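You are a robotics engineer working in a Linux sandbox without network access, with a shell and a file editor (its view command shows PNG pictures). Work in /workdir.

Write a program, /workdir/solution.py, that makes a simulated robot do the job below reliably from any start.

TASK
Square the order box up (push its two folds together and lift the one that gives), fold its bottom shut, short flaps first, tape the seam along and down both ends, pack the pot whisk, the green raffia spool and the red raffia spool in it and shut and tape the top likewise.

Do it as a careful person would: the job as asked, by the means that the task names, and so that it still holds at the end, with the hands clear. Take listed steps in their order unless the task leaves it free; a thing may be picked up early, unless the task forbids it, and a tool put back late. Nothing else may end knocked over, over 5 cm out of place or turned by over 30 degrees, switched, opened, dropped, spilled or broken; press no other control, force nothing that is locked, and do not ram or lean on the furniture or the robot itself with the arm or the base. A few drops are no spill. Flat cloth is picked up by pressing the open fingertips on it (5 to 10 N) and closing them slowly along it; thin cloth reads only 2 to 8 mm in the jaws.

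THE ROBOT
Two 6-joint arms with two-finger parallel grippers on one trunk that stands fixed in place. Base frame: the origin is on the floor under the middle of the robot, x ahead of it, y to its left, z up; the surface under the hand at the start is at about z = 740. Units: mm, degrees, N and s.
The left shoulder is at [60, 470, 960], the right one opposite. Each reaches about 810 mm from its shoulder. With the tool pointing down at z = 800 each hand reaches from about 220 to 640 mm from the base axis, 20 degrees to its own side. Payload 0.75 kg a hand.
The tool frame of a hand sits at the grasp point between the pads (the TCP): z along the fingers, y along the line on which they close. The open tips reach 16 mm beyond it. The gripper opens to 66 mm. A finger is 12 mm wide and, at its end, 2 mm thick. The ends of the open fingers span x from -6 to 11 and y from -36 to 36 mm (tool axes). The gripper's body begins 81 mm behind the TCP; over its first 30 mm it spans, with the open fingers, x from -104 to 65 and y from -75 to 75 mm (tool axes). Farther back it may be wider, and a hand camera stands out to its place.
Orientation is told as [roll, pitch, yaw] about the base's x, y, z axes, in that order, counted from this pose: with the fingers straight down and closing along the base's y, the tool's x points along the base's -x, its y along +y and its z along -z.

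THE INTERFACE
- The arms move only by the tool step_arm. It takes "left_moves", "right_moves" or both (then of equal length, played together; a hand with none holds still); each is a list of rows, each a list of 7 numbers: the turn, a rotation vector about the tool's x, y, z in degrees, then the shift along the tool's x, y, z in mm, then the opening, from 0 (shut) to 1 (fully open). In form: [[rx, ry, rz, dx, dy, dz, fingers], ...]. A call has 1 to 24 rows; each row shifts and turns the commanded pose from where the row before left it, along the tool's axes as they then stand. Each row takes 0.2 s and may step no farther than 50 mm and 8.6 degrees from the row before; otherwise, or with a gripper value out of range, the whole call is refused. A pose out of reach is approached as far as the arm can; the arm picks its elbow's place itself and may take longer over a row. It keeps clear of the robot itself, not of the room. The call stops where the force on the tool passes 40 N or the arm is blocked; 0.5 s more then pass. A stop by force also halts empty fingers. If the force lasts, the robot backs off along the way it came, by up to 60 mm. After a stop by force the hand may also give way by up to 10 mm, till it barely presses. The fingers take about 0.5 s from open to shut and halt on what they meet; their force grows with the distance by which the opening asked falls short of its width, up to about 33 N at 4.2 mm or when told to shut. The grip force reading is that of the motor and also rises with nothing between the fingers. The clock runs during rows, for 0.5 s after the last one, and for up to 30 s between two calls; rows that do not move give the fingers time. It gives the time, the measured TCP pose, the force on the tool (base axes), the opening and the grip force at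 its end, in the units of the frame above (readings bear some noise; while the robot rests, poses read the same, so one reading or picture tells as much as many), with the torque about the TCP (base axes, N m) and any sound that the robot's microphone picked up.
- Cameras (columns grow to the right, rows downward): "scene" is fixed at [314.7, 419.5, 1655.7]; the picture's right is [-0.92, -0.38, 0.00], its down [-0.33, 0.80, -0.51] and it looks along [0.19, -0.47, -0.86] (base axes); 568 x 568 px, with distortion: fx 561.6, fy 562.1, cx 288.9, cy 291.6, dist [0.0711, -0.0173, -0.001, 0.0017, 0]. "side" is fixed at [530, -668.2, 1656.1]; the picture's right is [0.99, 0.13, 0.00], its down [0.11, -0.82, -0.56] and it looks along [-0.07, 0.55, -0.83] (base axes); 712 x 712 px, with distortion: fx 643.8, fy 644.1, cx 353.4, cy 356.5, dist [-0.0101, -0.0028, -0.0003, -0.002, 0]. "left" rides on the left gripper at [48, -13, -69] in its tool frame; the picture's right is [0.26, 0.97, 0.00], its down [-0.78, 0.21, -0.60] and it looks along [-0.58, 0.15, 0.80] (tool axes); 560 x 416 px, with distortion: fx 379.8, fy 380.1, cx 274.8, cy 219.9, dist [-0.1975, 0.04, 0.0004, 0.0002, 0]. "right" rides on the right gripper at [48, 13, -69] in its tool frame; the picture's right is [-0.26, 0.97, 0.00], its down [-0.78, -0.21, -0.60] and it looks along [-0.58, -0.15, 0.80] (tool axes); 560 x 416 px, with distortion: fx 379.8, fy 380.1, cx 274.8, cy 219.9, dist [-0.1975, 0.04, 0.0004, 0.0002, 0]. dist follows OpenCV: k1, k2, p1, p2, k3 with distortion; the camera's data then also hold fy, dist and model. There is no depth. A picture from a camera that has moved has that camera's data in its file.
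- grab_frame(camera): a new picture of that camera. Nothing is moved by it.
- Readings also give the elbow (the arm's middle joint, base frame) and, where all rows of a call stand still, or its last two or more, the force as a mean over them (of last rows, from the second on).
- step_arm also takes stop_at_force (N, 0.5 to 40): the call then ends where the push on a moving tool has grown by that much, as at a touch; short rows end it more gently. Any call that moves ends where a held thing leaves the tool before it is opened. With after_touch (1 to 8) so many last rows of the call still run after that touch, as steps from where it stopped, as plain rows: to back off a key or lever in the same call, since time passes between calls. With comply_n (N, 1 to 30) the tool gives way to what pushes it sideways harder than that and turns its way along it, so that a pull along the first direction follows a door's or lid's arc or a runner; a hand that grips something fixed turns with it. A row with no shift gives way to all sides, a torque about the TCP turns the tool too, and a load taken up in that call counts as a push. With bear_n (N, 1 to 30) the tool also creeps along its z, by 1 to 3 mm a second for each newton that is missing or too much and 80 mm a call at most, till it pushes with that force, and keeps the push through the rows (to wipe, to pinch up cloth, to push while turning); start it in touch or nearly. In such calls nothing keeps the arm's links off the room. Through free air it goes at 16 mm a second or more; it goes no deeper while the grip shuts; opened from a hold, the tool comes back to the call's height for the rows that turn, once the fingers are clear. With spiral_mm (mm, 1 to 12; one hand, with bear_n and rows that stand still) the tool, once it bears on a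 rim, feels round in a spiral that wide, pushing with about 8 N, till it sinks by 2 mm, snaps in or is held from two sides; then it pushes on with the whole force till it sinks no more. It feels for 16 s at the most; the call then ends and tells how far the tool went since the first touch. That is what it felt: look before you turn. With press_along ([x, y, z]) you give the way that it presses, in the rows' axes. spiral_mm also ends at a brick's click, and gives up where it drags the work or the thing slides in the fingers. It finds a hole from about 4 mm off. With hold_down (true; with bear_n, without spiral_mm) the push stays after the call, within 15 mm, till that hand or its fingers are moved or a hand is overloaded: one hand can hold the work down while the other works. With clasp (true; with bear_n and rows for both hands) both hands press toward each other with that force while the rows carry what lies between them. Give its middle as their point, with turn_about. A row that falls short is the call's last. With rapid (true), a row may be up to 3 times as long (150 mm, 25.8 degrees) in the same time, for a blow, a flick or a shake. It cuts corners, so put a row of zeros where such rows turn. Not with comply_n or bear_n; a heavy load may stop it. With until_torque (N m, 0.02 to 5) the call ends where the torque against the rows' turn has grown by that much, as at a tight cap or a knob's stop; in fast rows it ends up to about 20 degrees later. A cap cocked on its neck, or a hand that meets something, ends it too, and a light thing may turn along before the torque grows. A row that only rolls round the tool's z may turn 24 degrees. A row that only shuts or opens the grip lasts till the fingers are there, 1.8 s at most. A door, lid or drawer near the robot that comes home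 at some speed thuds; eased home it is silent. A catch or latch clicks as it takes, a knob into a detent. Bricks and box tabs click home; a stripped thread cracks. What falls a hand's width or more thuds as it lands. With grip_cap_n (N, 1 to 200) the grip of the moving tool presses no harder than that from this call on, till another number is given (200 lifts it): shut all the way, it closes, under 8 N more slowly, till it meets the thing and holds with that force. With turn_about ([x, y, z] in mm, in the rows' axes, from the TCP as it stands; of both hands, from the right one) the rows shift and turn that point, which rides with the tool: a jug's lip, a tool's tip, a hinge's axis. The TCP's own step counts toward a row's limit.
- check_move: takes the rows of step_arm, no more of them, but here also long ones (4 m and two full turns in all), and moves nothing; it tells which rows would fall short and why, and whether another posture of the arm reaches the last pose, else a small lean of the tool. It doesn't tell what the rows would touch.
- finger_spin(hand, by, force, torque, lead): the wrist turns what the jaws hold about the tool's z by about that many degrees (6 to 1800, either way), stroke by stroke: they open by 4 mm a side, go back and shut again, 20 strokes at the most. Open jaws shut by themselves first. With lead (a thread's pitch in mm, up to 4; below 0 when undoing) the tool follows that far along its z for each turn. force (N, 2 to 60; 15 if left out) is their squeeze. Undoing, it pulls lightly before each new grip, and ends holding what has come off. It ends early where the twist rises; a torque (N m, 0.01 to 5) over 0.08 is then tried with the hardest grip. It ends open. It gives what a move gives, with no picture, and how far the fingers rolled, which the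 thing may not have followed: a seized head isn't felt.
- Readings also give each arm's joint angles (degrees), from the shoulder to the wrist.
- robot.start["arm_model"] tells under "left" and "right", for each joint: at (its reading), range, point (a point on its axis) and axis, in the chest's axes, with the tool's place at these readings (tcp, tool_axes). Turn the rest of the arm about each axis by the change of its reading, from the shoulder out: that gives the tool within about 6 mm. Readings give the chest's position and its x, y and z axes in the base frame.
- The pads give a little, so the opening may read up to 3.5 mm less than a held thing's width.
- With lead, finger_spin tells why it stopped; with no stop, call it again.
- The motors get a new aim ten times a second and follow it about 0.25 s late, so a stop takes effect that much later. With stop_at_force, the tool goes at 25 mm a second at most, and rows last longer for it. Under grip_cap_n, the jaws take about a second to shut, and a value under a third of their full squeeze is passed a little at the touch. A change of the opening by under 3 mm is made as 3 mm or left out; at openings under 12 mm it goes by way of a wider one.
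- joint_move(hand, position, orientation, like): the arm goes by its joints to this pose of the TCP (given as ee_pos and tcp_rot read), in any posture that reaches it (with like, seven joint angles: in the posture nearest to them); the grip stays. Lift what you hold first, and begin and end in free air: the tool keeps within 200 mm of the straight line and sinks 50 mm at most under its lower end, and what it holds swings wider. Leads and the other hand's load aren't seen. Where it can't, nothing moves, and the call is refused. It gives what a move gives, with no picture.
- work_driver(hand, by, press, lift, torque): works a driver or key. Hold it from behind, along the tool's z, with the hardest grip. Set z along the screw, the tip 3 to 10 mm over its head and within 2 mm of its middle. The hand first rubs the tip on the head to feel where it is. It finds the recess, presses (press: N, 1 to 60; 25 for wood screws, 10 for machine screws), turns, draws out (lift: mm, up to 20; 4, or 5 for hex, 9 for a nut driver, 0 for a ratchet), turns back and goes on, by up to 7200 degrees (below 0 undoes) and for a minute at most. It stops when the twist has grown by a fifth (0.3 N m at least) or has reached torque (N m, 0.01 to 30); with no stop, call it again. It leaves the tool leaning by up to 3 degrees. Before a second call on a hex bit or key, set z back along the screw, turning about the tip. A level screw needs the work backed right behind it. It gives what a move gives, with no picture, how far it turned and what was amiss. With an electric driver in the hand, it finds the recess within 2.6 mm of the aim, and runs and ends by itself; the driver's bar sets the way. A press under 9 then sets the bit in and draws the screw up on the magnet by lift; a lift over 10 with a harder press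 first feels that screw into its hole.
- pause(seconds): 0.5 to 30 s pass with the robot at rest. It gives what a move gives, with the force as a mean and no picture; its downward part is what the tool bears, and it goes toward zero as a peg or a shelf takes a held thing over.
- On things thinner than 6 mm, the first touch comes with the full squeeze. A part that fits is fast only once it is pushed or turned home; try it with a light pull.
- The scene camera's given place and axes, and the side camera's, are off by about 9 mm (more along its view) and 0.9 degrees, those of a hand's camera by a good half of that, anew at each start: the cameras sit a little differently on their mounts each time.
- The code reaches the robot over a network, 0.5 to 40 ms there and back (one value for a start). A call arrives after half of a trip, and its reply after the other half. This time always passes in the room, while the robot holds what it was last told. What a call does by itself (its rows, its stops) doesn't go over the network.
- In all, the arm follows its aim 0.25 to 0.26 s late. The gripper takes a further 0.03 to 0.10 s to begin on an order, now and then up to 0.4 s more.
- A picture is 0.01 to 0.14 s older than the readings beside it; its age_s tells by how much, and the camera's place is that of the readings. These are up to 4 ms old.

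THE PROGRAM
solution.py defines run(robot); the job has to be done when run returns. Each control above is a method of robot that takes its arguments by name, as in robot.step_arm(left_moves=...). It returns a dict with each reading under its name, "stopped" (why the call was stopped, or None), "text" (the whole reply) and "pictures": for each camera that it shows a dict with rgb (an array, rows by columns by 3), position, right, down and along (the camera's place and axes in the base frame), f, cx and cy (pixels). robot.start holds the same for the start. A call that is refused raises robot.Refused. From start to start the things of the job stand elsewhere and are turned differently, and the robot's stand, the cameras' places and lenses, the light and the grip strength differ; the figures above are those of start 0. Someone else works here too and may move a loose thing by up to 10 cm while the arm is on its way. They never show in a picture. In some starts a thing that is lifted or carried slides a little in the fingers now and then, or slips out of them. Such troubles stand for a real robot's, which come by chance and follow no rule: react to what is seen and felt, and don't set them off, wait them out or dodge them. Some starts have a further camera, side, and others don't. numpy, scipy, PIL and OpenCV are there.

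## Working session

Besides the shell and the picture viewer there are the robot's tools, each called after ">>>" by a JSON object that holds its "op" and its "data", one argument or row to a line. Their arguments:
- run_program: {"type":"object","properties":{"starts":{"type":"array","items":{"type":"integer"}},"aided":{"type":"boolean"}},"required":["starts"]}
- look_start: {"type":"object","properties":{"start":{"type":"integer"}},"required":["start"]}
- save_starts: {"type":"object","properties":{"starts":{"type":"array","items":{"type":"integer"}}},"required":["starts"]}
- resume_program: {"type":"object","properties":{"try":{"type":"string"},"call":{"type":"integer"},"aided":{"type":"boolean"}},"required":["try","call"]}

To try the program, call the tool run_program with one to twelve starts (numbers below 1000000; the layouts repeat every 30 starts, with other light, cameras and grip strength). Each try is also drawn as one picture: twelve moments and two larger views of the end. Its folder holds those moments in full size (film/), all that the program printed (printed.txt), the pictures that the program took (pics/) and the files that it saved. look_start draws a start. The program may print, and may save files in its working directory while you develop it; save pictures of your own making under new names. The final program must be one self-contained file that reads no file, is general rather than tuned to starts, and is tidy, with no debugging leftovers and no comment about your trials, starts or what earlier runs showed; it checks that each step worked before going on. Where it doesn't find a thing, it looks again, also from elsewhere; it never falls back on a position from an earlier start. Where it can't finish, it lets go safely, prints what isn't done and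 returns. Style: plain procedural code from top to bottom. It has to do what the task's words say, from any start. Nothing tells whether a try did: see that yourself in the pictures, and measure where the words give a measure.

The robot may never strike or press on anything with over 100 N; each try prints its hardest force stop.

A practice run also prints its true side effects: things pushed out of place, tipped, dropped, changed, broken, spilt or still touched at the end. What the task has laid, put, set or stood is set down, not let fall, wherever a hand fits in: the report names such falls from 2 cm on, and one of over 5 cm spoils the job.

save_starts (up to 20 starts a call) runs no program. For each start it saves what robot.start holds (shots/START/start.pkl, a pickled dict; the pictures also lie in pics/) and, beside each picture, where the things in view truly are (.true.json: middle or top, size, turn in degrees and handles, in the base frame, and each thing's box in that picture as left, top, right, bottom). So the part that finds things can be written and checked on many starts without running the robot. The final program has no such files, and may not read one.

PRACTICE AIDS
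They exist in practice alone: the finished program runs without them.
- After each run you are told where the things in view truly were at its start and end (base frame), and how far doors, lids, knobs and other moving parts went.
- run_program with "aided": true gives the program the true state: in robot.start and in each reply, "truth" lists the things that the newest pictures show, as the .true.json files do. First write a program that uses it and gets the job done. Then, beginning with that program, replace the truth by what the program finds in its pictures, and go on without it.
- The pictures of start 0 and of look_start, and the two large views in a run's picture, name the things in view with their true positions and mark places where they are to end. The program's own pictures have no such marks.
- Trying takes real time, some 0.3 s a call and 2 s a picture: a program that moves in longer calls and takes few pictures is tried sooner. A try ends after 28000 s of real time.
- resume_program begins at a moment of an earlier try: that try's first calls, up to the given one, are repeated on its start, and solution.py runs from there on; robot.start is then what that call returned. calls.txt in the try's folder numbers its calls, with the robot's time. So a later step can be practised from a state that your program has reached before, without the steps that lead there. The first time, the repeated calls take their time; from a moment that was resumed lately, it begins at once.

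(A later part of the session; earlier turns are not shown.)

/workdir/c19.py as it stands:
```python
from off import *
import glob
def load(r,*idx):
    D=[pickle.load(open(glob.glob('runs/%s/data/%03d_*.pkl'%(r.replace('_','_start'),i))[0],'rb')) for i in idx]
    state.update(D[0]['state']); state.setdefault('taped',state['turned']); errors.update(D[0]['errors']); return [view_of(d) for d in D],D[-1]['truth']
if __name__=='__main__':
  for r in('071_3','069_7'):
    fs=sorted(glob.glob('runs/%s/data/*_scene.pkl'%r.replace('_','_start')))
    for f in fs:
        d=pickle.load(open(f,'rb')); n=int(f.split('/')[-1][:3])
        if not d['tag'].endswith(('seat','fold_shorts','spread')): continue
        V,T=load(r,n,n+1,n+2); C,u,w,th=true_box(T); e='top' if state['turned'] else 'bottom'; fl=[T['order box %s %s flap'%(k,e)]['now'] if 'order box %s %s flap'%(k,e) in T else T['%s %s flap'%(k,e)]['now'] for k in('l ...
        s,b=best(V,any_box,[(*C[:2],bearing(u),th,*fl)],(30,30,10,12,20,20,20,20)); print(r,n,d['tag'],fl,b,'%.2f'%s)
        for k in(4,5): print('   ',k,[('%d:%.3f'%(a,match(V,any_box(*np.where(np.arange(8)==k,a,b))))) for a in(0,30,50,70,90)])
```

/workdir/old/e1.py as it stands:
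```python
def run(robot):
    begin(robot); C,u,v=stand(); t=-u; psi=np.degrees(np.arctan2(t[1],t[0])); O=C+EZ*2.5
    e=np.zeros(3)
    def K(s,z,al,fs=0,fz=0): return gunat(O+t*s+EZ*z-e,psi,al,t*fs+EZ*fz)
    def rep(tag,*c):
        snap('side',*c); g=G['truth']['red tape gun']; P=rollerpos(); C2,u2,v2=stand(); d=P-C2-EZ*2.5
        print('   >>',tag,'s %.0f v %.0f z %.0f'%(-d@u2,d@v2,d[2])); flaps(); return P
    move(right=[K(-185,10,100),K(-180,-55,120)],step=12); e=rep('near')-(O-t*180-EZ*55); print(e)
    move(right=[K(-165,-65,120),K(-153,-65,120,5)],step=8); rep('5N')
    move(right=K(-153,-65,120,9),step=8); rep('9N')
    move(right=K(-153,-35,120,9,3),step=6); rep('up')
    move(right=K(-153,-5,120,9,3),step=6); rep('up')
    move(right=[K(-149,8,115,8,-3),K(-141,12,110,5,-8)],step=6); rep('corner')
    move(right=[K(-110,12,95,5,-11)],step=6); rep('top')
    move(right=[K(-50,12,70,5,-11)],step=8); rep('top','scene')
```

```bash
cd /workdir && sed -n 420,670p steps.py; cat main.py
```

```text
    move(right=raised_handle(place, 0, 80), step=15)


def put_gun_back():
    """Returns the tape gun and sees that it lies as it did, wherever it has got to."""
    for _ in range(4):
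        if holding("right"):
            tried(return_gun)
        if state["home"] is None or seek("tape gun"):
            break
        off = state["places"]["tape gun"] - state["home"]
        if np.linalg.norm(off[:2]) < 24 and abs(wrap(off[2])) < 19:
            state["home"] = None
        else:
            tried(take_gun)
    if state["home"] is not None:
        raise Trouble("the tape gun is not back in its place")


def sampled(view, picture, origin, down, right):
    """A picture's values at the points origin + down[row] + right[column]."""
    eye, R = standpoint(view)
    seen = (origin + down[:, None] + right - eye) @ R @ view["lens"].T
    return cv2.remap(np.float32(picture), np.float32(seen[..., :2] / seen[..., 2:]), None, cv2.INTER_LINEAR)


def on_seam(view, box):
    """The box, shifted and turned to suit its seam, which shows as a thin dark line unless tape hides it."""
    middle, u, v = opening(box)
    along = np.arange(-10, 120, 4)
    top = sampled(view, view["light"], middle + Z * 3, np.outer(along, u), np.outer(np.arange(-36, 37), v))
    groove = np.clip(np.minimum(top[:, :-10], top[:, 10:]) - top[:, 5:-5], 0, 0.15)
    lines = [(start, slope) for start in range(-19, 20) for slope in np.linspace(-0.1, 0.1, 21)]
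    votes = [groove[range(len(along)), np.int32(31.5 + start + slope * along)].mean() for start, slope in lines]
    start, slope = lines[np.argmax(votes)] if max(votes) > 0.06 else (0, 0)
    return np.r_[box[:2] + v[:2] * start, box[2] + np.degrees(slope), box[3:]]


def roller_offset(before, after, box):
    """How far the roller is beside the seam and above the flaps, as the left hand sees it from along the seam."""
    middle, u, v = opening(box)
    across, high = np.arange(-140, 70), np.arange(-30, 130)
    change = np.clip(np.abs(after["shades"] - before["shades"]).sum(axis=2), 0.2, 0.5)
    nose = np.zeros((48, 80), np.float32)
    nose[12:, 14:66] = 1
    scores = cv2.matchTemplate(sampled(after, change, middle + u * 200, np.outer(high, Z), np.outer(across, v)),
                               nose, cv2.TM_CCOEFF_NORMED)
    _, score, _, (column, row) = cv2.minMaxLoc(scores)
    if score < 0.5:
        raise Trouble("the gun's roller is not to be seen")
    return across[column + 39], high[row + 12] + 9


def tape(box, stray):
    """Runs one strip of tape up the right wall, along the seam and down the left wall, and tears it off.

    The loaded arm bends sideways as it reaches out, so the roller is steered up to `stray` mm the other way."""
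    empty = look("left")
    box = on_seam(empty, box)
    middle, u, v = opening(box)
    offset = 0

    def roll(along, high, pitch, inward=0, down=0, aside=0):
        aside += offset + stray * np.clip((120 - along) / 270, 0, 1)
        return gun_at(middle + u * along + v * aside + Z * (high + 2.5), u, pitch, -u * inward - Z * down)

    def touch(way, normal):
        """Presses the roller on; returns how much sooner than meant it has met the card."""
        move(right=way, step=6)
        miss = fingertip("right", way["at"]) - way["point"]
        if np.linalg.norm(miss) > 35:
            raise Trouble("the roller does not run as it should")
        return np.clip(miss @ normal, -12, 12)
    move(right=roll(260, 40, 100, aside=-80))
    for _ in range(3):
        move(right=roll(200, 30, 100, aside=-25))
        settle("right")
        aside, high = vec(25, 0) + roller_offset(empty, look("left"), box)
        state["hold"] += vec(aside / 9.5, np.clip(30 - high, -8, 8))
        offset -= aside * 0.63
        if abs(aside) < 5:
            break
    move(right=[roll(195, 0, 125), roll(185, -30, 150), roll(172, -52, 152)], step=15)
    settle("right")
    wall = 153 + touch(roll(153, -52, 152, 6), u)
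    move(right=[roll(wall, -48, 152, 6.5, -2), roll(wall, 14, 152, 6.5, -2), roll(wall + 6, 30, 150)], step=6)
    move(right=[roll(150, 38, 125), roll(112, 32, 97)], step=12)
    top = 12 + touch(roll(108, 12, 97, 0, 10), Z)
    for along in (70, 20, -40, -95, -140):
        top += touch(roll(along, top, 95, 0, 11), Z) * 0.7
        if along == 20:
            side, spot = leaning(unit(v - u * 0.6), 45), middle - u * 30 + v * 58 + Z * 3
            move(left=[aimed("left", Z * 30), aim(spot + Z * 35, side, grip=0), aim(spot, side), aim(spot, side, -Z * 16)], step=12)
    move(right=[roll(-152, top + 12, 85), roll(-172, 22, 55), roll(-172, -7, 18)], step=12)
    settle("right")
    wall = -153 - touch(roll(-153, -7, 18, -6), -u)
    move(right=[roll(wall, high, pitch, -6.5, 2) for high, pitch in ((-15, 18), (-40, 20), (-61, 22))], step=6)
    move(right=[roll(-180, -45, 30), roll(-205, -10, 55), roll(-205, 80, 85)], step=10)
    rise("left")
    move(right=[roll(-150, 80, 90, aside=-90), roll(150, 50, 95, aside=-130)])


def tape_shades(view, box, side):
    """How much yellower than the card the strip is, from the middle of the top to low on one end wall."""
    middle, u, v = opening(box)
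    path = [u * side * along + Z * 2 for along in range(0, 128, 9)] + [u * side * 141 - Z * depth for depth in range(14, 52, 9)]
    yellow = np.ma.array(view["shades"][..., 1], mask=view["colours"] == DARK).filled(np.nan)
    strip, card = (sampled(view, yellow, middle, np.array(path), np.outer(across, v))
                   for across in (np.r_[-14:15:4], np.r_[-60:-35:6, 36:61:6]))
    return (np.ma.median(np.ma.masked_invalid(strip), axis=1) - np.ma.median(np.ma.masked_invalid(card), axis=1)).filled(np.nan)


def taped(box):
    """Looks at the box from both ends. True if the strip has no gap."""
    middle, u, v = opening(box)
    ways = {hand: gaze(hand, middle + side * u * 250 - v * 30 + Z * 110, middle + side * u * 125 + Z * 15)
            for hand, side in zip(HANDS, (-1, 1))}
    hover(**ways)
    move(**ways)
    shades = np.array([tape_shades(look(hand), box, side) for hand, side in zip(HANDS, (-1, 1))])
    return not np.any(shades < np.r_[[0.2] * 15, [0.06] * 5])


def shut_and_tape(box):
    box = insist(seat, box, *CLOSING, 90, *box[4:])
    box = insist(fold_shorts, box, *box[:4], 90, 90, *box[6:])
    for attempt, stray in enumerate((8, 18, -2, 8, 14, 2)):
        if tried(fold_longs, np.r_[box[:6], max(-30 * state["turned"] - 15 * attempt, -60), box[7]]):
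            box = find_box((*box[:6], 90, 90), free=["right"])
            laid = flaps_down(box) and tried(take_gun) and tried(tape, box, stray)
            put_gun_back()
            box = find_box(box)
            if laid and taped(box):
                return box
        box = find_box(*[(*box[:6], flap, flap) for flap in (-35, 10, 50, 90)])
        if np.any(abs(box[:3] - CLOSING) > (70, 70, 20)):
            break
    raise Trouble("the seam can't be taped")


# ---------------------------------------------------------------- turning the box over and packing it

def clasp(place, across, high, roll, push, out=0, leans=(85, 85), grip=0):
    """Waypoints for both hands' fingertips on the end walls. They hold only when nearly square to the walls."""
    u, v = heading(place[2]), heading(place[2] + 90)
    return [aim(vec(*place[:2], TABLE + high) + v * across + side * u * (141 + out),
                leaning(side * u, lean) @ spin(Z * side * roll), -side * u * push, grip=grip) for side, lean in zip((-1, 1), leans)]


def shove(box):
    """Takes the standing box between the open fingertips and turns it on the table."""
    def between(place, push, out=0, lean=83):
        return clasp(place, 0, 135, 0, push, out + 2, (32, lean), 1)
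    start = between(box, 0, 25, 45)
    hover(left=start[0], right=start[1])
    both([start, between(box, 0, 18)], step=20)
    both([between(box, 0), between(box, 9)], step=7)
    both([between(TIPPING, *stage) for stage in ((9,), (0,), (0, 25), (0, 30, 45))], step=12, turn=4)


def tip_over(box):
    """Clasps the end walls and lays the box down with its open end toward the robot.

    The fingertips are level with its centre of weight, so it hangs as it is to lie even if it turns between them."""
    goal = TIPPING + X * 50
    start = clasp(box, -50, 170, 0, 0, 30, (45, 45))
    hover(left=start[0], right=start[1])
    both([start, clasp(box, -50, 126, 0, 0, 18)], step=20)
    settle(*HANDS)
    both([clasp(box, -50, 126, 0, 0, 2), clasp(box, -50, 126, 0, 12)], step=6)
    both([clasp(box, -40, 175, 15, 12), clasp(box, -10, 205, 45, 12), clasp(goal, -10, 200, 90, 12),
          clasp(goal, -10, 155, 90, 12)], step=12, turn=6)
    both([clasp(goal, -10, 126, 90, 12), clasp(goal, -10, 126, 90, 0), clasp(goal, -10, 130, 90, 0, 25)], step=6)
    both([clasp(goal, -10, 220, 45, 0, 50, (50, 50))])


def spread(box):
    """Folds both long flaps outward at once, so far that they stay out of the hand's way."""
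    middle, u, v = opening(box)

    def arc(angle, push, off=3):
        across, high = 73 + 55 * sin(angle) - off * cos(angle), 55 * cos(angle) + off * sin(angle)
        return [aim(middle + side * v * across + Z * high, leaning(side * u, 35),
                    push * (side * v * cos(angle) - Z * sin(angle)), grip=0) for side in (-1, 1)]
    start = arc(0, 0, 25)
    hover(left=start[0], right=start[1])
    both([start], step=15)
    both([arc(angle, push) for angle, push in ((0, 1), (25, 4), (50, 6), (75, 6), (95, 6))], step=8)
    call("pause", seconds=2)
    both([arc(75, 3), arc(50, 1), arc(20, 0, 15)], step=10)


def way_in(name, box, low):
    """Waypoints down into the box. The whisk goes in with its left end first, beside the middle; the spools stand next to it."""
    middle, u, v = opening(box)
    floor = vec(*middle[:2], 0)
    if name == "pot whisk":
        return [aim(floor + u * along - v * across + Z * high, spin(-u * 5) @ leaning(-u, lean)) for along, across, high, lean in
                ((15, 0, 1015, 20), (15, 0, 955, 20), (-10, 0, 935, 18), (-10, 5, 880, 12), (0, 12, 840, 9), (0, 12, low, 8))]
    along = -50 if name == GOODS[1] else 22
    return [aim(floor + u * along + v * across + Z * high, leaning(-v, 10)) for across, high in
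            ((25, 1015), (30, 890), (39, 835), (36, low))]


def put_in(name, box):
    """Takes a good from the table and sets it down in the box."""
    pick(name)
    ways = way_in(name, box, max(aimed("left")["point"][2] + 12, TABLE + 37))
    move(left=[above(aimed("left"), 1015), ways[0]], step=20)
    settle("left")
    move(left=ways[1:], step=10)
    if not holding("left"):
        raise Trouble(f"the {name} has slipped out of the fingers")
    fingers(left=min(gap("left") + 10, 66))
    move(left=[aimed("left", Z * 60), above(aimed("left"), 1000)], step=15)


def inside(name, box):
    """Looks into the box for the good's colour, where no other good should have it."""
    middle, u, v = opening(box)
    way = gaze("left", middle + Z * 270 - v * 20, middle - Z * 100)
    hover(left=way)
    view = look("left")
    along = np.arange(-135, 136) if name == "pot whisk" else np.arange(-95, 70)
    floor = sampled(view, view["colours"] == THINGS[name][1], middle - Z * 85, np.outer(along, u), np.outer(np.arange(-70, 71), v))
    return floor.sum() > 150


def pack(name, box):
    for _ in range(4):
        box = find_box(box)
        move(right=overview("right"))
        if tried(put_in, name, box) or (seek(name) and inside(name, box)):
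            return box
    raise Trouble(f"the {name} can't be packed")


def turn_over(box):
    """Stands the box on its taped bottom, with its long flaps spread."""
    state["taped"] = True
    box = insist(shove, box, *TIPPING, *box[3:])
    box = insist(tip_over, box, *TIPPING + X * 50, 90)
    state["turned"] = True
    box = insist(stand_up, box, *PACKING, 90, 0, 0, 0, 0)
    box[6] = -25  # the near flap is then hardly to be seen against the wall
    return insist(spread, box, *box[:7], -52)


def run(robot):
    undone = ["squaring the box up", "shutting and taping its bottom", *(f"packing the {name}" for name in GOODS),
              "shutting and taping its top"]
    try:
        wake(robot)
        box = square_up(survey())
        undone.pop(0)
        box = shut_and_tape(insist(stand_up, box, *CLOSING, 80, 0, 0, 0, 0))
        undone.pop(0)
        box = turn_over(box)
        for name in GOODS:
            box = pack(name, box)
            undone.pop(0)
        shut_and_tape(box)
        undone.pop(0)
        hover(**{hand: overview(hand) for hand in HANDS})
    except (Trouble, robot.Refused) as trouble:
        print(f"Stopped: {trouble}. Not done: {', '.join(undone) or 'moving the hands away'}.")
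        try:
            let_go()
        except (Trouble, robot.Refused) as trouble:
            print(f"The hands may not be clear: {trouble}.")
```

```bash
cd /workdir && cat see.py
```

```text
# ---------------------------------------------------------------- seeing

DARK, PLAIN, CARD, RED, GREEN = range(5)
CORNERS = np.array([[i, j, k] for i in (0, 1) for j in (0, 1) for k in (0, 1)])
MARGIN = 70
FINGER = ((14.7, (0.1, 9.7), (32.3, 33.7)), (-39.2, (-17.4, 21.6), (36.7, 54.3)))  # at two z: from and to in x and y


def look(camera):
    """A new picture without its distortion, with its pixels sorted by colour and the outlines of coloured things."""
    picture = call("grab_frame", camera=camera)["pictures"][camera]
    view = {"camera": camera, "place": picture["position"],
            "axes": np.column_stack([picture["right"], picture["down"], picture["along"]])}
    if camera in HANDS:
        p, R, q = reading(camera)
        sag = 0.38 * (np.cross(Z, R[:, 2]) @ jacobian(camera, q)[3:]) * [0, 0, 0, 1, 1, 0]
        view.update(place=R.T @ (view["place"] - p), axes=R.T @ view["axes"], q=q + sag)
    lens = np.array([[picture["f"], 0, picture["cx"]], [0, picture.get("fy", picture["f"]), picture["cy"]], [0, 0, 1]])
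    view["lens"] = lens + MARGIN * np.outer(X + Y, Z)
    size = [length + 2 * MARGIN for length in picture["rgb"].shape[1::-1]]
    maps = cv2.initUndistortRectifyMap(lens, vec(*picture.get("dist", [0] * 5)), None, view["lens"], size, cv2.CV_32FC1)
    rgb = cv2.remap(cv2.GaussianBlur(np.float32(picture["rgb"]), (0, 0), 0.9), *maps, cv2.INTER_LINEAR)
    red, green, blue = np.log(rgb + 4).transpose(2, 0, 1)
    warmth, yellow = red - green + 0.08 * green, green - blue + 0.1 * green  # the same in light and shade
    if camera not in state["table"]:
        x, y, _ = on_level(view, np.indices(size[::-1])[::-1].T, TABLE).T
        zone = (abs(x - 450) < 150) & (abs(y + 100) < 450)
        zone &= (green > np.percentile(green[zone], 96) - 0.2) & (rgb.max(axis=2) < 252)
        state["table"][camera] = [np.median(shade[zone]) for shade in (warmth, yellow, green)]
    warmth, yellow, light = (shade - table for shade, table in zip((warmth, yellow, green), state["table"][camera]))
    lit = rgb.max(axis=2) > 0.13 * np.exp(state["table"][camera][2])
    colours = np.select([~lit, warmth > yellow + 0.3, (warmth < -0.15) & (yellow > 0.2), warmth > 0.07, light > -1.1],
                        [DARK, RED, GREEN, CARD, PLAIN], DARK)
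    arms = np.zeros(colours.shape, np.uint8)
    for _, polygon in silhouettes(view, [part for hand in HANDS if hand != camera for part in arm_parts(hand)]):
        cv2.fillConvexPoly(arms, np.int32(polygon), 1)
    colours[(arms > 0) & (colours == PLAIN)] = DARK
    coloured = ndimage.binary_dilation(cv2.medianBlur(np.uint8(colours > PLAIN), 5))
    clear = ~ndimage.binary_dilation(ndimage.binary_opening(colours == DARK, np.ones((4, 4))), iterations=4)
    return {**view, "colours": np.uint8(colours), "light": light, "shades": np.dstack([warmth, yellow, light]),
            "outline": border(coloured, clear)}


def border(mask, clear):
    """The points on the mask's edge: column, row, the way out, and whether clear of dark things that may hide more."""
    down, right = np.gradient(cv2.GaussianBlur(np.float32(~mask), (0, 0), 2))
    more, edges = np.dstack([right, down, clear]), [np.diff(mask, axis=axis) for axis in (0, 1)]
    return np.vstack([np.hstack([np.argwhere(edge)[:, ::-1] + np.eye(2)[1 - axis] / 2, np.delete(more, 0, axis)[edge]])
                      for axis, edge in enumerate(edges)])


def own_fingers(views):
    """A view in the tool's frame of the open fingers: they are what stays dark in a hand's pictures."""
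    view = {key: value for key, value in views[0].items() if key != "q"}
    column, row = np.int32(view["lens"][:2, 2])
    bright = ndimage.label(np.sort([each["light"] for each in views], axis=0)[-2] > -0.75)[0]
    middle = np.zeros(bright.shape, bool)
    middle[row - 140:row + 140, column - 230:column + 230] = True
    finger = np.array([[x, y, z] for z, xs, ys in FINGER for x in xs for y in ys])
    outline = border(~ndimage.binary_fill_holes(bright == bright[row, column]), middle)
    return {**view, "outline": outline[outline[:, 4] > 0], "parts": [(DARK, finger), (DARK, finger * [1, -1, 1])]}


def standpoint(view):
    """The camera's place and axes when it took the picture."""
    error = errors[view["camera"]]
    p, R = forward(view["camera"], view["q"] + error[6:]) if "q" in view else (ZERO, np.eye(3))
    return p + R @ (view["place"] + error[:3]), R @ view["axes"] @ spin(error[3:6])


def on_level(view, pixels, height):
    """Where the rays through these pixels meet a level plane."""
    eye, R = standpoint(view)
    rays = np.insert(np.asarray(pixels, float), 2, 1, axis=-1) @ (R @ np.linalg.inv(view["lens"])).T
    return eye + rays * (height - eye[2]) / np.minimum(rays[..., 2:], -1e-3)


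def silhouettes(view, parts):
    """The colour and the polygon in the picture of each convex part, the farthest first."""
    eye, R = standpoint(view)
    out = []
    for colour, points in sorted(view.get("parts", parts), key=lambda part: -np.linalg.norm(part[1].mean(axis=0) - eye)):
        seen = (points - eye) @ R @ view["lens"].T
        pixels = seen[:, :2] / np.maximum(seen[:, 2:], 15)
        out.append((colour, pixels[cv2.convexHull(np.float32(pixels), returnPoints=False)[:, 0]]))
    return out


def outside(view, parts, outline):
    """How far each point of an outline lies outside the parts' silhouette (below 0 within), and the way out there."""
    distance, out = np.full(len(outline), 1e3), np.zeros((len(outline), 2))
    for _, polygon in silhouettes(view, parts):
        sides = np.roll(polygon, -1, axis=0) - polygon
        normals = sides[:, ::-1] * [1, -1] / (np.hypot(*sides.T)[:, None] + 1e-9)
        beyond = outline[:, :2] @ normals.T - (polygon * normals).sum(axis=1)
        nearer = beyond.max(axis=1) < distance
        distance[nearer], out[nearer] = beyond[nearer].max(axis=1), normals[beyond[nearer].argmax(axis=1)]
    return distance, out


def along_silhouette(view, parts, limit):
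    """Some of the outline's points that are near the silhouette and face its way."""
    distance, out = outside(view, parts, view["outline"])
    facing = view["outline"][:, 2:4]
    points = view["outline"][(abs(distance) < limit) & ((facing * out).sum(axis=1) > 0.6 * np.hypot(*facing.T))]
    return points[::len(points) // 300 + 1]


def match(views, parts):
    """Up to 1: how well the parts' colours are seen where they would be, and none just beside them."""
    score = area = 0
    for view in views:
        seen = view["colours"][::2, ::2]
        drawn = np.zeros(seen.shape, np.uint8)
        for colour, polygon in silhouettes(view, parts):
            cv2.fillConvexPoly(drawn, np.int32(polygon * 8), colour, shift=4)
        score -= np.count_nonzero((cv2.dilate(drawn, np.ones((9, 9))) > 0) & (cv2.dilate(drawn, None) == 0) & (seen > PLAIN))
        seen, drawn = seen[drawn > 0], drawn[drawn > 0]
        weight = np.where(drawn == CARD, 1, 2)
        score += weight @ ((seen == drawn) * 1.0 - (seen == PLAIN) - 0.3 * ((seen > PLAIN) & (seen != drawn)))
        area += weight @ np.where(seen == DARK, 0.25, 1)
    return score / (area + 20)


def fit(views, shape, guess, spread, reach=(30, 10, 4)):
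    """The numbers, within about `spread` of the guess, with which shape(*numbers) has the outlines seen."""
    change = np.zeros(len(guess))
    for limit in reach:
        parts = shape(*(guess + change * spread))
        near = [along_silhouette(view, parts, limit * 1.5) for view in views]

        def misses(change):
            parts = shape(*(guess + change * spread))
            miss = np.concatenate([outside(view, parts, points)[0] for view, points in zip(views, near)]) / (limit / 3)
            miss = np.where(np.vstack(near)[:, 4], miss, np.maximum(miss, 0))
            return np.r_[np.sign(miss) * np.sqrt(np.log1p(miss ** 2)) * 0.3, change]
        change = least_squares(misses, change, max_nfev=12, xtol=1e-4, ftol=1e-3).x
    return guess + change * spread


def best(views, shape, guesses, spread):
    """The match and the numbers of the best fit from the likeliest guesses."""
    likeliest = sorted(guesses, key=lambda guess: -match(views, shape(*guess)))[:2]
    fits = [fit(views, shape, vec(*guess), vec(*spread[:len(guess)])) for guess in likeliest]
    return max([(match(views, shape(*numbers)), numbers) for numbers in fits], key=lambda pair: pair[0])


def climb(views, shape, guess, strides):
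    """The match and the place that strides in x, y and yaw lead to from a guess, as long as the match grows."""
    top = match(views, shape(*guess)), vec(*guess)
    for stride in strides:
        for _ in range(5):
            turn = top[1][2] if len(guess) == 3 else 0
            moves = (spin(Z * turn) * [1, 1, 0.5]).T[:len(guess), :len(guess)] * stride
            tries = [(match(views, shape(*place)), place) for place in top[1] + np.vstack([moves, -moves])]
            if max(score for score, _ in tries) <= top[0]:
                break
            top = max(tries, key=lambda pair: pair[0])
    return top


def block(corner, *edges):
    return corner + CORNERS @ np.array(edges)


def cylinder(start, end, radius, end_radius=None):
    ring = np.array([heading(angle) for angle in range(0, 360, 18)]) @ axes(end - start, vec(0.3, 0.1, 0.9)).T
    return np.vstack([start + ring * radius, end + ring * (end_radius or radius)])


def arm_parts(hand):
    q, (p, R) = joints(hand), pose(hand)
    elbow = SHOULDER[hand] + spin(Z * MIRROR[hand] * q[0]) @ spin(Y * q[1]) @ vec(60, 0, 300)
    wrist = p - R[:, 2] * WRIST
    links = [cylinder(end + unit(end - start) * 35, start, 52) for start, end in ((SHOULDER[hand], elbow), (elbow, wrist), (p, wrist))]
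    head = [block(vec(-25, -77, -105), X * 50, Y * 154, Z * 40), block(vec(-115, -33, -155), X * 115, Y * 66, Z * 55)]
    return [(DARK, points) for points in links + [p + points @ R.T for points in head]]


def box_parts(middle, u, w, corner, near=(0, 0, 0, 0), far=(0, 0, 0, 0)):
    """The box with its long walls along u. The left, right, front and back flaps on the side w are `near`."""
    n = np.cross(w, u)
    across = u * cos(corner) + n * sin(corner)
    walls, flaps = [], []
    for index, side in enumerate((-1, 1, -1, 1)):
        centre, along, out, width, height, flap, length = (
            (middle + side * u * 137.5, across, side * np.cross(across, w), 75, 57, 69, 74) if index < 2 else
            (middle + side * across * 75, u, side * n, 138, 61, 134, 75.5))
        walls.append(block(centre - along * width - w * height, along * 2 * width, w * 2 * height, out * 3.5))
        for end, angle in ((w, near[index]), (-w, far[index])):
            flaps.append(block(centre + end * height - along * flap, along * 2 * flap,
                               (end * cos(angle) - out * sin(angle)) * length, (out * cos(angle) + end * sin(angle)) * 3.5))
    return [(CARD, points) for points in (np.vstack(walls), *flaps)]


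def lying_box(x, y, yaw, corner=1.6):
    u = heading(yaw)
    return box_parts(vec(x, y, TABLE + 3.5 + 75 * sin(corner)), u, np.cross(u, Z), corner, far=[90 * state["taped"]] * 4)


def standing_box(x, y, yaw, corner, *flaps):
    """The box on its open top flaps, or on its shut bottom once it is turned over."""
    middle, lower = (vec(x, y, TABLE + 64.5), [90] * 4) if state["turned"] else (vec(x, y, TABLE + 136), [0] * 4)
    return box_parts(middle, heading(yaw), Z, corner, flaps, lower)


def any_box(*numbers):
    return standing_box(*numbers) if len(numbers) > 4 else lying_box(*numbers)


def spool(colour, x, y, yaw=None):
    """A raffia spool that stands, or lies with its axis that way."""
    axis = Z if yaw is None else heading(yaw)
    middle = vec(x, y, TABLE + (28 if yaw is None else 26))
    return [(shade, cylinder(middle + axis * start, middle + axis * end, radius))
            for shade, start, end, radius in ((CARD, -28, -25, 26), (colour, -25, 25, 23.5), (CARD, 25, 28, 26))]


def whisk(x, y, yaw):
    """The pot whisk, with its bound end that way."""
    middle, axis = vec(x, y, TABLE + 24), heading(yaw)
    return [(colour, cylinder(middle + axis * start, middle + axis * end, *radii)) for colour, start, end, *radii in
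            ((CARD, -123, 62, 23, 19), (RED, 62, 76, 23), (GREEN, 76, 105, 22), (CARD, 105, 123, 18))]


def gun_parts(origin, R):
    """The tape gun. Its x points to the nose and its z along the roll's axis."""
    parts = ((CARD, cylinder(vec(35, 5, -24), vec(35, 5, 24), 54)), (RED, cylinder(vec(35, 5, 24), vec(35, 5, 26), 36)),
             (RED, block(vec(-153, -28, -15), X * 125, Y * 21.6, Z * 30)),
             (CARD, block(vec(146, -56, -24), vec(-69, 95, 0), vec(-1, -1, 0), Z * 48)))
    return [(colour, origin + points @ R.T) for colour, points in parts]


def lying_gun(x, y, yaw):
    return gun_parts(vec(x, y, TABLE + 29), spin(Z * yaw))


# Each loose thing's shape, a colour that gives it away, and where that colour lies on it.
THINGS = {"pot whisk": (whisk, GREEN, X * 90),
          "green raffia spool": (lambda *place: spool(GREEN, *place), GREEN, ZERO),
          "red raffia spool": (lambda *place: spool(RED, *place), RED, ZERO),
          "tape gun": (lying_gun, RED, X * 35)}
GOODS = list(THINGS)[:3]


def handler(name):
    return "left" if name in GOODS else "right"


def recognise(views, name):
    """The match and the place of a thing on the table."""
    shape, colour, mark = THINGS[name]
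    patches = []
    for view in views:
        _, _, sizes, middles = cv2.connectedComponentsWithStats(np.uint8(view["colours"] == colour))
        patches += list(on_level(view, middles[1:][sizes[1:, 4] > 25], TABLE + 35))
    found = [(0, None)]
    for patch in patches:
        if 150 < patch[0] < 750 and -250 < patch[1] * -MIRROR[handler(name)] < 850:
            guesses = [(*(patch - spin(Z * yaw) @ mark)[:2], yaw) for yaw in range(0, 360, 12 if mark.any() else 45)]
            guesses += [] if mark.any() else [patch[:2] + (dx, dy) for dx in (-15, 0, 15) for dy in (-15, 0, 15)]
            found.append(climb(views, shape, max(guesses, key=lambda guess: match(views, shape(*guess))), (10, 5, 2)))
    return max(found, key=lambda pair: pair[0])


def calibrate(views, box):
    """Finds the flat box and, from how it looks from many sides, the errors of the cameras and the joints."""
    def shape(x, y, yaw, *rest):
        errors["left"], errors["right"], errors["scene"] = np.split(vec(*rest), (12, 24))
        return lying_box(x, y, yaw)
    own = [4, 3, 6, 0.35, 0.35, 0.35, 1, 0.7, 0.7, 2.5, 1.7, 2.5]
    spread = vec(50, 50, 10, *own, *own, 9, 9, 9, 1, 1, 1)
    fingers_seen = [own_fingers([view for view in views if view["camera"] == hand]) for hand in HANDS]
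    numbers = fit(views + fingers_seen, shape, np.r_[box, np.zeros(30)], spread, (45, 15, 6, 3))
    shape(*numbers)
    return numbers[:3]


def gaze(hand, eye, target, roll=0):
    """A waypoint that puts the hand's camera at `eye` and has it look at `target`."""
    along = unit(target - eye)
    R = spin(along * roll) @ axes(along, -Z) @ axes(vec(-0.58, -0.15 * MIRROR[hand], 0.8), X).T
    return aim(eye, R, at=vec(48, 13 * MIRROR[hand], -69), grip=1)


def viewpoint(hand, target, back, aside, height, roll):
    """A view of the target from that far back toward the hand's shoulder and that far to the side."""
    out = (target - SHOULDER[hand])[:2]
    radius = np.clip(np.linalg.norm(out) - back, 260, 500)
    eye = SHOULDER[hand] + heading(bearing(out) + np.degrees(aside * MIRROR[hand] / radius)) * radius
    return gaze(hand, vec(*eye[:2], height), target, roll * MIRROR[hand])


def overview(hand, attempt=0):
    """A view of the hand's side of the table; each attempt has another."""
    back, aside = ((220, 0), (280, 170), (200, -170))[attempt % 3]
    y = (170 if hand == "left" else -480) + (0, 180, -180)[attempt // 3]
    return viewpoint(hand, vec(450, y, TABLE), back, aside, 1150, 0)


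def survey():
    """Finds the flat box, and on it the errors of the cameras and the joints."""
    for attempt in range(3):
        hover(**{hand: overview(hand, attempt) for hand in HANDS})
        views, close = [look(camera) for camera in ("scene", *HANDS)], []
        guesses = [(x, y, yaw) for x in range(300, 660, 40) for y in range(-460, 80, 40) for yaw in range(-126, -50, 12)]
        _, box = best(views, lying_box, guesses, (50, 50, 10))
        for hand in HANDS:
            for view in ((300, 0, 1100, 0), (150, -200, 1130, -50), (80, 0, 1140, 80), (150, 200, 1130, 50)):
                move(**{hand: viewpoint(hand, vec(*box[:2], TABLE), *view)})
                close.append(look(hand))
                views += [look("scene")] if view[1] else []
            move(**{hand: overview(hand)})
        known = {hand: errors[hand][6:].copy() for hand in HANDS}
        box = calibrate(views + close, box)
        for hand in HANDS:
            arm[hand]["q"] = arm[hand]["q"] + errors[hand][6:] - known[hand]
        if min(match([view], lying_box(*box)) for view in close) > 0.75:
            return np.r_[box, 0]
    raise Trouble("the flat box is not to be seen")


def seek(*names, attempts=9):
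    """Looks over the table for these things, all of one hand's side, and notes their places. Returns the missing."""
    hand, missing, views = handler(names[0]), list(names), []
    for attempt in range(attempts):
        hover(**{hand: overview(hand, attempt)})
        views = views[-1:] + [look(hand)]
        for name in missing[:]:
            score, place = recognise(views, name)
            if score > (0.45 if attempt else 0.6):
                state["places"][name] = place
                missing.remove(name)
        if not missing:
            break
    return missing


def find_box(*guesses, free=HANDS):
    """Looks at the box, which should be about as in one of the guesses, and most likely as in the first.

    A guess holds the box's x, y and yaw, the angle of its corner and, if it stands, those of its upper flaps."""
    target, shut = any_box(*guesses[0])[0][1].mean(axis=0), vec(*guesses[0][4:]) > 80
    spread = (30, 30, 10, 2 if state["taped"] or shut.any() else 12, *[2 if shut.all() else 20] * 4)
    for back, aside, enough in ((330, 0, 0.78), (270, 170, 0.72), (270, -170, 0.66)):
        hover(**{hand: viewpoint(hand, target, back, aside, 1150, 0) for hand in free})
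        views = [look(camera) for camera in ("scene", *free)]
        for span in ([0], range(-3, 4)):
            shifts = [vec(x * 35, y * 35, yaw * 10) for x in span for y in span for yaw in span]
            score, box = best(views, any_box, [(*(guess[:3] + shift), *guess[3:]) for guess in guesses for shift in shifts], spread)
            if score > enough:
                return box
    raise Trouble("the box does not look as it should")
```

```bash
cd /workdir && cat dev.py; cat e1.py; cat mk S M L; cat c24.py
```

```text
# ---- dev only
import os, pickle, glob, sys, time
np.set_printoptions(precision=0, suppress=True, linewidth=200, formatter={'float':lambda x:'%.0f'%x})
_log=open('log.txt','w') if 'runs' in os.getcwd() else None
_print=print
def print(*a):
    if _log: _log.write(' '.join(str(x) for x in a)+'\n'); _log.flush()
    else: _print(*a)
TR={}; D={'n':0}; TRACE={}; SPLIT=set()
_call=call
def note(r):
    for t in r.get('truth') or []: TR[t['name'].replace('order box ','')]=t
def callers():
    f=sys._getframe(2); out=[]
    while f and f.f_code.co_name not in('stages','run'): out.append((f.f_code.co_name,f.f_lineno)); f=f.f_back
    return [o for o in out if o[0] not in('call','play','move','both','hover','rise','<listcomp>','<dictcomp>','<lambda>','look','snap','tell','wrapped','<genexpr>')]
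def call(control,**kw):
    r=_call(control,**kw); D['n']+=1; note(r)
    odd=[l for l in r['text'].split('\n') if not any(l.startswith(k) for k in('time_s','left_','right_','chest')) and 'joints allow' not in l and 'stops so far' not in l and l.strip()]
    odd=[l for l in odd if l!='heard: rip' or not TRACE]
    if odd and control!='grab_frame': print('   #%d'%D['n'],'%s:%d'%(callers()+[('',0)])[0],' | '.join(odd).replace('(the readings are from after the stop)','').replace('the commanded pose is now the measured one','').replace('approached as far as the arm can','')[:150])
    if control=='grab_frame':
        os.makedirs('data',exist_ok=True); c=r['pictures'][kw['camera']]
        pickle.dump({'cam':c,'truth':dict(TR),'read':{h:reading(h) for h in HANDS},'errors':dict(errors),'tag':'/'.join(n for n,_ in callers()[:2]),'name':kw['camera'],'state':{k:v for k,v in state.items() if k not in('robot','reply')}},open('data/%03d_%s.pkl'%(D['n'],kw['camera']),'wb'))
    return r
def snap(*cams):
    return [call('grab_frame',camera=c)['pictures'][c] for c in cams if c in state['robot'].start['pictures'] or c!='side']
def mark(tag):
    r=state['reply']; os.makedirs('state',exist_ok=True); D['tag']=tag
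    pickle.dump({'key':r['right_ee_pos']+r['left_ee_pos'],'arm':arm,'D':D,'TR':TR,'errors':errors,'state':{k:v for k,v in state.items() if k not in('robot','reply')}},open('state/%.1f.pkl'%r['time_s'],'wb'))
    print('== MARK',tag,'call',D['n'],'t',r['time_s'])
def begin(robot):
    if robot.start['time_s']==0: note(robot.start); wake(robot); return None
    t=robot.start['time_s']; key=np.array(robot.start['right_ee_pos']+robot.start['left_ee_pos']); top=None; st=os.getcwd().split('start')[-1].split('_')[0]
    for f in sorted(glob.glob('/workdir/runs/*/state/*.pkl')):
        d=abs(float(os.path.basename(f)[:-4])-t)
        if d<12:
            s=pickle.load(open(f,'rb')); e=np.abs(np.array(s['key'])-key).max()+d/3
            if 'errors' in s and e<16 and (top is None or e<=top[0]): top=(e,f,s)
    if not top: print('NO STATE'); raise SystemExit
    s=top[2]; arm.update(s['arm']); errors.update(s['errors']); state.update(s['state'],robot=robot,reply=robot.start); state.setdefault('taped',state['turned']); state['box']=np.r_[state['box'],0] if len(state['box'])==3 else state['box']; D.update(s['D']); TR.update(s['TR']); note(robot.start)
    print('resumed',top[1][14:],D['tag'],'%.1f'%top[0]); return D['tag']
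def errs(*hs):
    return ' | '.join('%s e%s F%s w%.0f q%s'%(h[0],pose(h)[0]-forward(h,arm[h]['q'])[0],np.array(state['reply'][h+'_force']),gap(h),joints(h)) for h in hs or HANDS)
def tbox():
    b=TR['order box']; c=np.array(b['centre']); u=heading(b['yaw']); w=unit(np.array(TR['front bottom flap']['pivot'])-c); w=unit(w-u*(w@u)); n=np.cross(w,u); th=TR['left wall']['now']
    return c+75*(u*cos(th)+n*sin(th))+n*1.75,u,w,th
def truebox():
    if not all(k in TR for k in('order box','front bottom flap','left wall')): return ''
    f=lambda n:'%d'%TR[n]['now'] if n in TR else '?'; C,u,w,th=tbox()
    return 'T%s yaw %.0f wz %.0f th %.0f bot %s top %s'%(C,bearing(u),w[2]*100,th,*[' '.join(f(n+' %s flap'%e) for n in('left','right','front','back')) for e in('bottom','top')])
def tell(tag='',cams=('scene',)):
    snap(*cams); print('  #%d'%D['n'],tag,truebox())
from scipy.spatial import cKDTree
def _g(x,y,z): return np.array([[a,b,15.5-c] for a in np.linspace(*x,max(2,int((x[1]-x[0])/10))) for b in np.linspace(*y,max(2,int((y[1]-y[0])/10))) for c in np.linspace(*z,max(2,int((z[1]-z[0])/10)))])
def hand_points(h,q,grip):
    p,R=forward(h,q); w=33*grip
    P=[_g((-22,22),(-75,75),(97,118)),_g((45,65),(MIRROR[h]*13-12,MIRROR[h]*13+12),(85,115)),_g((-104,-55),(-31,31),(118,158)),_g((-35,35),(-30,30),(97,230))]
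    P+=[np.array([[x,s*(w+y),15.5-t] for t in range(0,97,8) for x in(-1-min(t,54)*.3*0,10+min(t,54)*.22,-min(t,54)*.3) for y in(0,1.4+min(t,60)*.38)]) for s in(-1,1)]
    wr=p-R[:,2]*WRIST; Rs=spin(Z*MIRROR[h]*q[0])@spin(Y*q[1]); el=SHOULDER[h]+Rs@vec(60,0,300)
    return np.vstack([p+np.vstack(P)@R.T]+[wr+(el-wr)*t+d*25 for t in np.linspace(0,1,20) for d in(X,-X,Y,-Y,Z,-Z)])
_play=play
def play(plan,**o):
    n=len(next(iter(plan.values()))); top=(1e3,0)
    for i in sorted({*range(0,n,3),n-1}):
        P=[hand_points(h,*[(plan[h][i] if h in plan else arm[h]).get(k,arm[h][k]) for k in('q','grip')]) for h in HANDS]
        d,j=cKDTree(P[0]).query(P[1],distance_upper_bound=60); k=d.argmin()
        if d[k]<top[0]: top=(d[k],i,P[1][k])
    if top[0]<22: print('   CLOSE %.0f row %d/%d'%(top[0],top[1],n),top[2],'%s:%d'%(callers()+[('',0)])[0])
    return _play(plan,**o)
def wrapped_move(_move=move):
    def wrapped(step=30,turn=7,**ways):
        c=callers(); ways={h:w if isinstance(w,list) else [w] for h,w in ways.items()}; n=max(map(len,ways.values()))
        if c and c[0][0] in SPLIT and n>1 and sys._getframe(1).f_code.co_name!='hover':
            for i in range(n): wrapped(step,turn,**{h:w[min(i,len(w)-1)] for h,w in ways.items()})
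            return
        _move(step,turn,**ways)
        if c and c[0][0] in TRACE and not D.get('busy'):
            D['busy']=1; t=TRACE[c[0][0]]; print(' %s:%d'%c[0],errs(*ways)) if t is not gunrep else 0
            if callable(t): t()
            elif t: tell('',t)
            D['busy']=0
    return wrapped
move=wrapped_move()
def logged(f,say):
    def wrapped(*a,**k):
        r=f(*a,**k); t=say(r,*a)
        if t: print('#%d'%D['n'],f.__name__,t)
        return r
    return wrapped
def _best(r,*a): D['score']=r[0]
best=logged(best,_best)
find_box=logged(find_box,lambda r,*a:'%s %.2f %s'%(r,D['score'],truebox()))
calibrate=logged(calibrate,lambda r,views,*a:'%s min %.2f %s L%s R%s'%(r,min(match([v],lying_box(*r)) for v in views[-8:]),truebox()[:26],errors['left'][6:]*10,errors['right'][6:]*10))
def _miss(name,p):
    t=TR.get(name.replace('tape gun','red tape gun'))
    return '' if t is None or p is None else 'err %s'%(p[:2]-t['centre'][:2])
recognise=logged(recognise,lambda r,v,n:'%s %.2f %s %s'%(n[:5],r[0],r[1],_miss(n,r[1])) if r[0]<0.5 or D.get('all') or (n.replace('tape gun','red tape gun') in TR and np.abs(r[1][:2]-TR[n.replace('tape gun','red tape gun')]['centre'][:2]).max()>11) else '')
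reach_for=logged(reach_for,lambda r,n:'%s %.2f %s %s'%(n[:5],D['score'],state['places'][n],_miss(n,state['places'][n])))
def stages(robot,table,stop=None):
    tag=begin(robot); names=[n for n,_ in table]
    for n,f in table[names.index(tag)+1 if tag in names else 1 if tag else 0:]:
        try: r=f(state.get('box'))
        except Trouble as e: print('TROUBLE',n,e); return
        except Exception:
            import traceback; print(traceback.format_exc()[-900:]); return
        if r is not None: state['box']=r
        mark(n)
        if n==stop: break
def truegun():
    g=TR.get('red tape gun')
    if not g: return None
    c=np.array(g['centre']); h=np.array(g['handles'][0]); p,R0=pose('right')
    def res(x):
        R=spin(x)
        return np.r_[(c+R@vec(-93.4,-17,0)-h),(np.degrees(np.arccos(R[2,2]))-g['tilt']),0.1*(R[:,1]+R0[:,1])*57,wrap(bearing(R[:,0])-g['yaw'])*np.hypot(R[0,0],R[1,0])]
    return c,spin(least_squares(res,rotvec(R0@spin(Y*-50)@np.diag([1.,-1,-1]))).x)
def gunrep(tag='',cams=('scene',)):
    wy=arm['right']['ahead'][-1]
    if not wy['wrench'][:2].any() and wy['wrench'][2]>0: return
    TR.pop('red tape gun',0); snap(*cams); t=truegun(); n=' '.join(state['heard']).count('rip'); state['heard'].clear()
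    if not t: print('  g#%d'%D['n'],'no gun'); return
    c,Rg=t; C,u,w,th=tbox(); B=spin(Z*bearing(u)); d=(c+Rg@ROLLER-C-Z*63)@B; e=(fingertip('right',wy['at'])-wy['point'])@B
    print('  g#%d'%D['n'],d,'e',e,'c',vec(Rg[:,2]@u,Rg[2,2])*57,'p%.0f'%np.degrees(np.arctan2(-Rg[2,0],Rg[:,0]@u)),'r'*n)

roller_offset=logged(roller_offset,lambda r,*a:str(r and np.array(r)))
tape_shades=logged(tape_shades,lambda r,*a:'min %.2f med %.2f nan %d%s'%(np.nanmin(r),np.nanmedian(r),np.isnan(r).sum(),' %s'%(r*100) if np.nanmin(r)<.3 else ''))
_find=find_box
def find_box(*g,**k):
    r=_find(*g,**k); state['box']=r; c=callers(); f=sys._getframe(1)
    mark(f.f_locals['action'].__name__ if f.f_code.co_name=='insist' else f.f_code.co_name); return r
def resume(robot,at):
    """the job from a step on"""
    begin(robot); box=state['box']; state.setdefault('home',None)
    T=[('square',square_up),('up',lambda b:insist(stand_up,b,*CLOSING,80,0,0,0,0)),('shut',shut_and_tape),('turn',turn_over)]+[(n[:3],lambda b,n=n:pack(n,b)) for n in GOODS]+[('top',shut_and_tape)]
    N=[n for n,_ in T]
    for n,f in T[N.index(at[0]):N.index(at[-1])+1]: box=f(box)
def guard(f):
    def run(robot):
        try: f(robot)
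        except Exception:
            import traceback; print(traceback.format_exc()[-700:])
        print('END',truebox(),'t',state['reply']['time_s'])
    return run
def foldrep():
    snap('scene'); C,u,w,th=tbox(); c=np.array(TR['order box']['centre']); B=np.column_stack([u,np.cross(Z,u),Z]); o=vec(*(c-u*137.5)[:2],TABLE)
    print('     #%d th %.0f c%s yaw %.0f wz %.0f'%(D['n'],th,c,bearing(u),w[2]*100),'L',(fingertip('left')-o)@B,'R',(fingertip('right',TIP-Y*33)-o)@B-vec(275+150*cos(th),0,150*sin(th)))
flaps_down=logged(flaps_down,lambda r,*a:'' if r else 'NOT DOWN '+truebox())
def go(r):
    begin(r); box=state['box']; print(box); TRACE['touch']=gunrep; TRACE['tape']=gunrep; SPLIT.add('tape')
    take_gun()
    tried(tape,box,8); print(state['hold']); TRACE.clear(); put_gun_back(); taped(find_box(box))
run=guard(go)
#!/bin/bash
cd /workdir; cat core.py "$@" > solution.py; python3 -m py_compile solution.py
#!/usr/bin/env python3
# S [run]: only what is not routine
import subprocess,sys,re
t=subprocess.run(['/workdir/L','400',sys.argv[1] if len(sys.argv)>1 else '-'],capture_output=True,text=True).stdout
o=''
for l in t.split('\n'):
    l=re.sub(r' +',' ',l).strip()
    m=re.match(r'(\w+)@(\d+) #(\d+) \[([^]]*)\] ([\d.]+)(?: T\[([^]]*)\] (\S+))?',l)
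    if re.match(r'\d{3}_start',l): o+='\n\n'+l+':'
    elif m:
        b=[float(x) for x in m[4].split()]; odd=float(m[5])<.7
        if m[6]:
            T=[float(x) for x in m[6].split()]; odd|=max(abs(T[0]-b[0]),abs(T[1]-b[1]))>11 or abs(float(m[7])-b[2])>3.5 or bool(re.search(r'wz -?\d\d ',l))
        o+=' %s@%s'%(m[1][:5],m[2])+('['+' '.join(m[4].split()[:3])+']' if m[1] in('spread','shut_and_tape','shove','square_up') else '')+('\n  ! '+l[:130]+'\n' if odd else '')
    elif 'reach_for' in l:
        m=re.search(r'reach_for (\w+).*? (\d\.\d\d) \[',l); e=re.search(r'err \[(\S+) (\S+)\]',l); o+=' <%s%s>'%(m[1][:3],' '+l if float(m[2])<.5 or (e and max(abs(int(e[1])),abs(int(e[2])))>9) else '')
    elif 'roller_offset' in l: o+=' r'+l.split('roller_offset ')[1].replace(' ',',')
    elif 'tape_shades' in l:
        if float(l.split()[3])<.1: o+='\n  ! '+l+'\n'
    elif 'calibrate' in l: o+=' cal '+l.split(' min ')[1][:4]
    elif re.search(r'recognise|heard: (rip|snap)(, (rip|snap))*$',l) or not l: pass
    else: o+='\n  ! '+l.replace('the force on the tool passed its limit at','')[:150]+'\n'
print(re.sub(r'\n+  !','\n  !',o).strip())
#!/bin/bash
# short log
cd /workdir; ./L 400 ${2:--} | grep -v 'heard: rip' | sed 's/yaw //; s/ q\[[^]]*\]//g; s/wz -\?100 //; s/ bot \(89\|90\) \(89\|90\) 90 90//; s/ top -\?[012] -\?[012] -\?[012] -\?[012]$//; s/the force on the tool passed its limit at//; s/  */ /g; s/stopped in row/STOP/' | awk '/^ ?#[0-9]+ T\[/{printf "%s", $0; next} {printf "\n%s", $0} END{print ""}' | cut -c1-${1:-170}
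#!/usr/bin/env python3
# L [width] [run] [grep]: log of a run; marks get the call number of calls.txt
import sys,glob,re
w=int(sys.argv[1]) if len(sys.argv)>1 else 170; r=sys.argv[2] if len(sys.argv)>2 else '-'
ds=sorted(glob.glob('/workdir/runs/*/')); ds=[ds[-1]] if r=='-' else [d for d in ds if d.split('/')[-2].startswith(r)] if '-' not in r else [d for d in ds if int(r.split('-')[0])<=int(d.split('/')[-2][:3])<=int(r.split('-')[1] or 999)]
for d in ds:
    print(d.split('/')[-2]); C=[]; out=['']
    try:
        for l in open(d+'calls.txt'):
            m=re.match(r'\s*(\d+)\D+?([\d.]+) s',l) or re.match(r'\s*(\d+)\s+([\d.]+)',l)
            if m: C.append((int(m[1]),float(m[2])))
    except OSError: pass
    for l in open(d+'log.txt'):
        m=re.match(r'== MARK (\S+) call (\d+) t ([\d.]+)',l)
        if m and C: out[-1]='%s@%d %s'%(m[1],max(c[0] for c in C if c[1]<float(m[3])+.35),out[-1].replace('find_box ','').replace('wz 100 ','').replace('yaw ','')); continue
        out.append(l.rstrip())
    for l in out:
        if len(sys.argv)<4 or re.search(sys.argv[3],l): print(l[:w])
from c19 import *
ROLLER,PINCH=vec(142,-52,0),vec(-57,-17,0)
def truegun(T,R0):
    g=T['red tape gun']; c=np.array(g['centre']); h=np.array(g['handles'][0])
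    def res(x):
        R=spin(x); return np.r_[(c+R@vec(-93.4,-17,0)-h),(np.degrees(np.arccos(R[2,2]))-g['tilt']),0.1*(R[:,1]+R0[:,1])*57,wrap(bearing(R[:,0])-g['yaw'])*np.hypot(R[0,0],R[1,0])]
    return c,spin(least_squares(res,rotvec(R0@spin(Y*-50)@np.diag([1.,-1,-1]))).x)
np.set_printoptions(formatter={'float':lambda x:'%.0f'%x})
for r in sorted(glob.glob('runs/%s*'%sys.argv[1])):
    last=None; L=open(r+'/log.txt').read()
    for f in sorted(glob.glob(r+'/data/*_left.pkl')):
        d=pickle.load(open(f,'rb')); n=int(f.split('/')[-1][:3]); 
        if d['tag'].startswith('tape/'): last=(n,d)
        if d['tag'].startswith('taped') and last:
            m,e=last; last=None; T=e['truth']; errors.update(e['errors']); p,R0=forward('right',e['read']['right'][2]+errors['right'][6:]); c,Rg=truegun(T,R0); C,u,w,th=true_box(T); B=spin(Z*bearing(u)); b=e['state']['box']
            sh=[re.search(r'#%d tape_shades min (\S+) med \S+ nan \d+(?: \[(.*)\])?'%k,L) for k in(n,n+1)]
            pat=['#'*20 if not s[2] else ''.join('#' if float(x)>8 else '.' for x in s[2].split()) for s in sh]
            print(r[5:].replace('start',''),m,'T' if e['state']['turned'] else 'B','hold',e['state']['hold'],'rel',-rotvec(R0.T@Rg@np.diag([1.,-1,-1])),'pin',Rg.T@(p+R0@vec(4,0,-8)-c)-PINCH,'rol',(c+Rg@ROLLER-C-Z*63)@B,'c',vec(Rg[:,2]@u,Rg[2,2])*57,'box',(vec(*b[:2],0)-C)[:2]@B[:2,:2],'%.0f'%(b[2]-bearing(u)),pat[0][::-1][:5],pat[0][::-1][5:]+pat[1][:15],pat[1][15:])
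```

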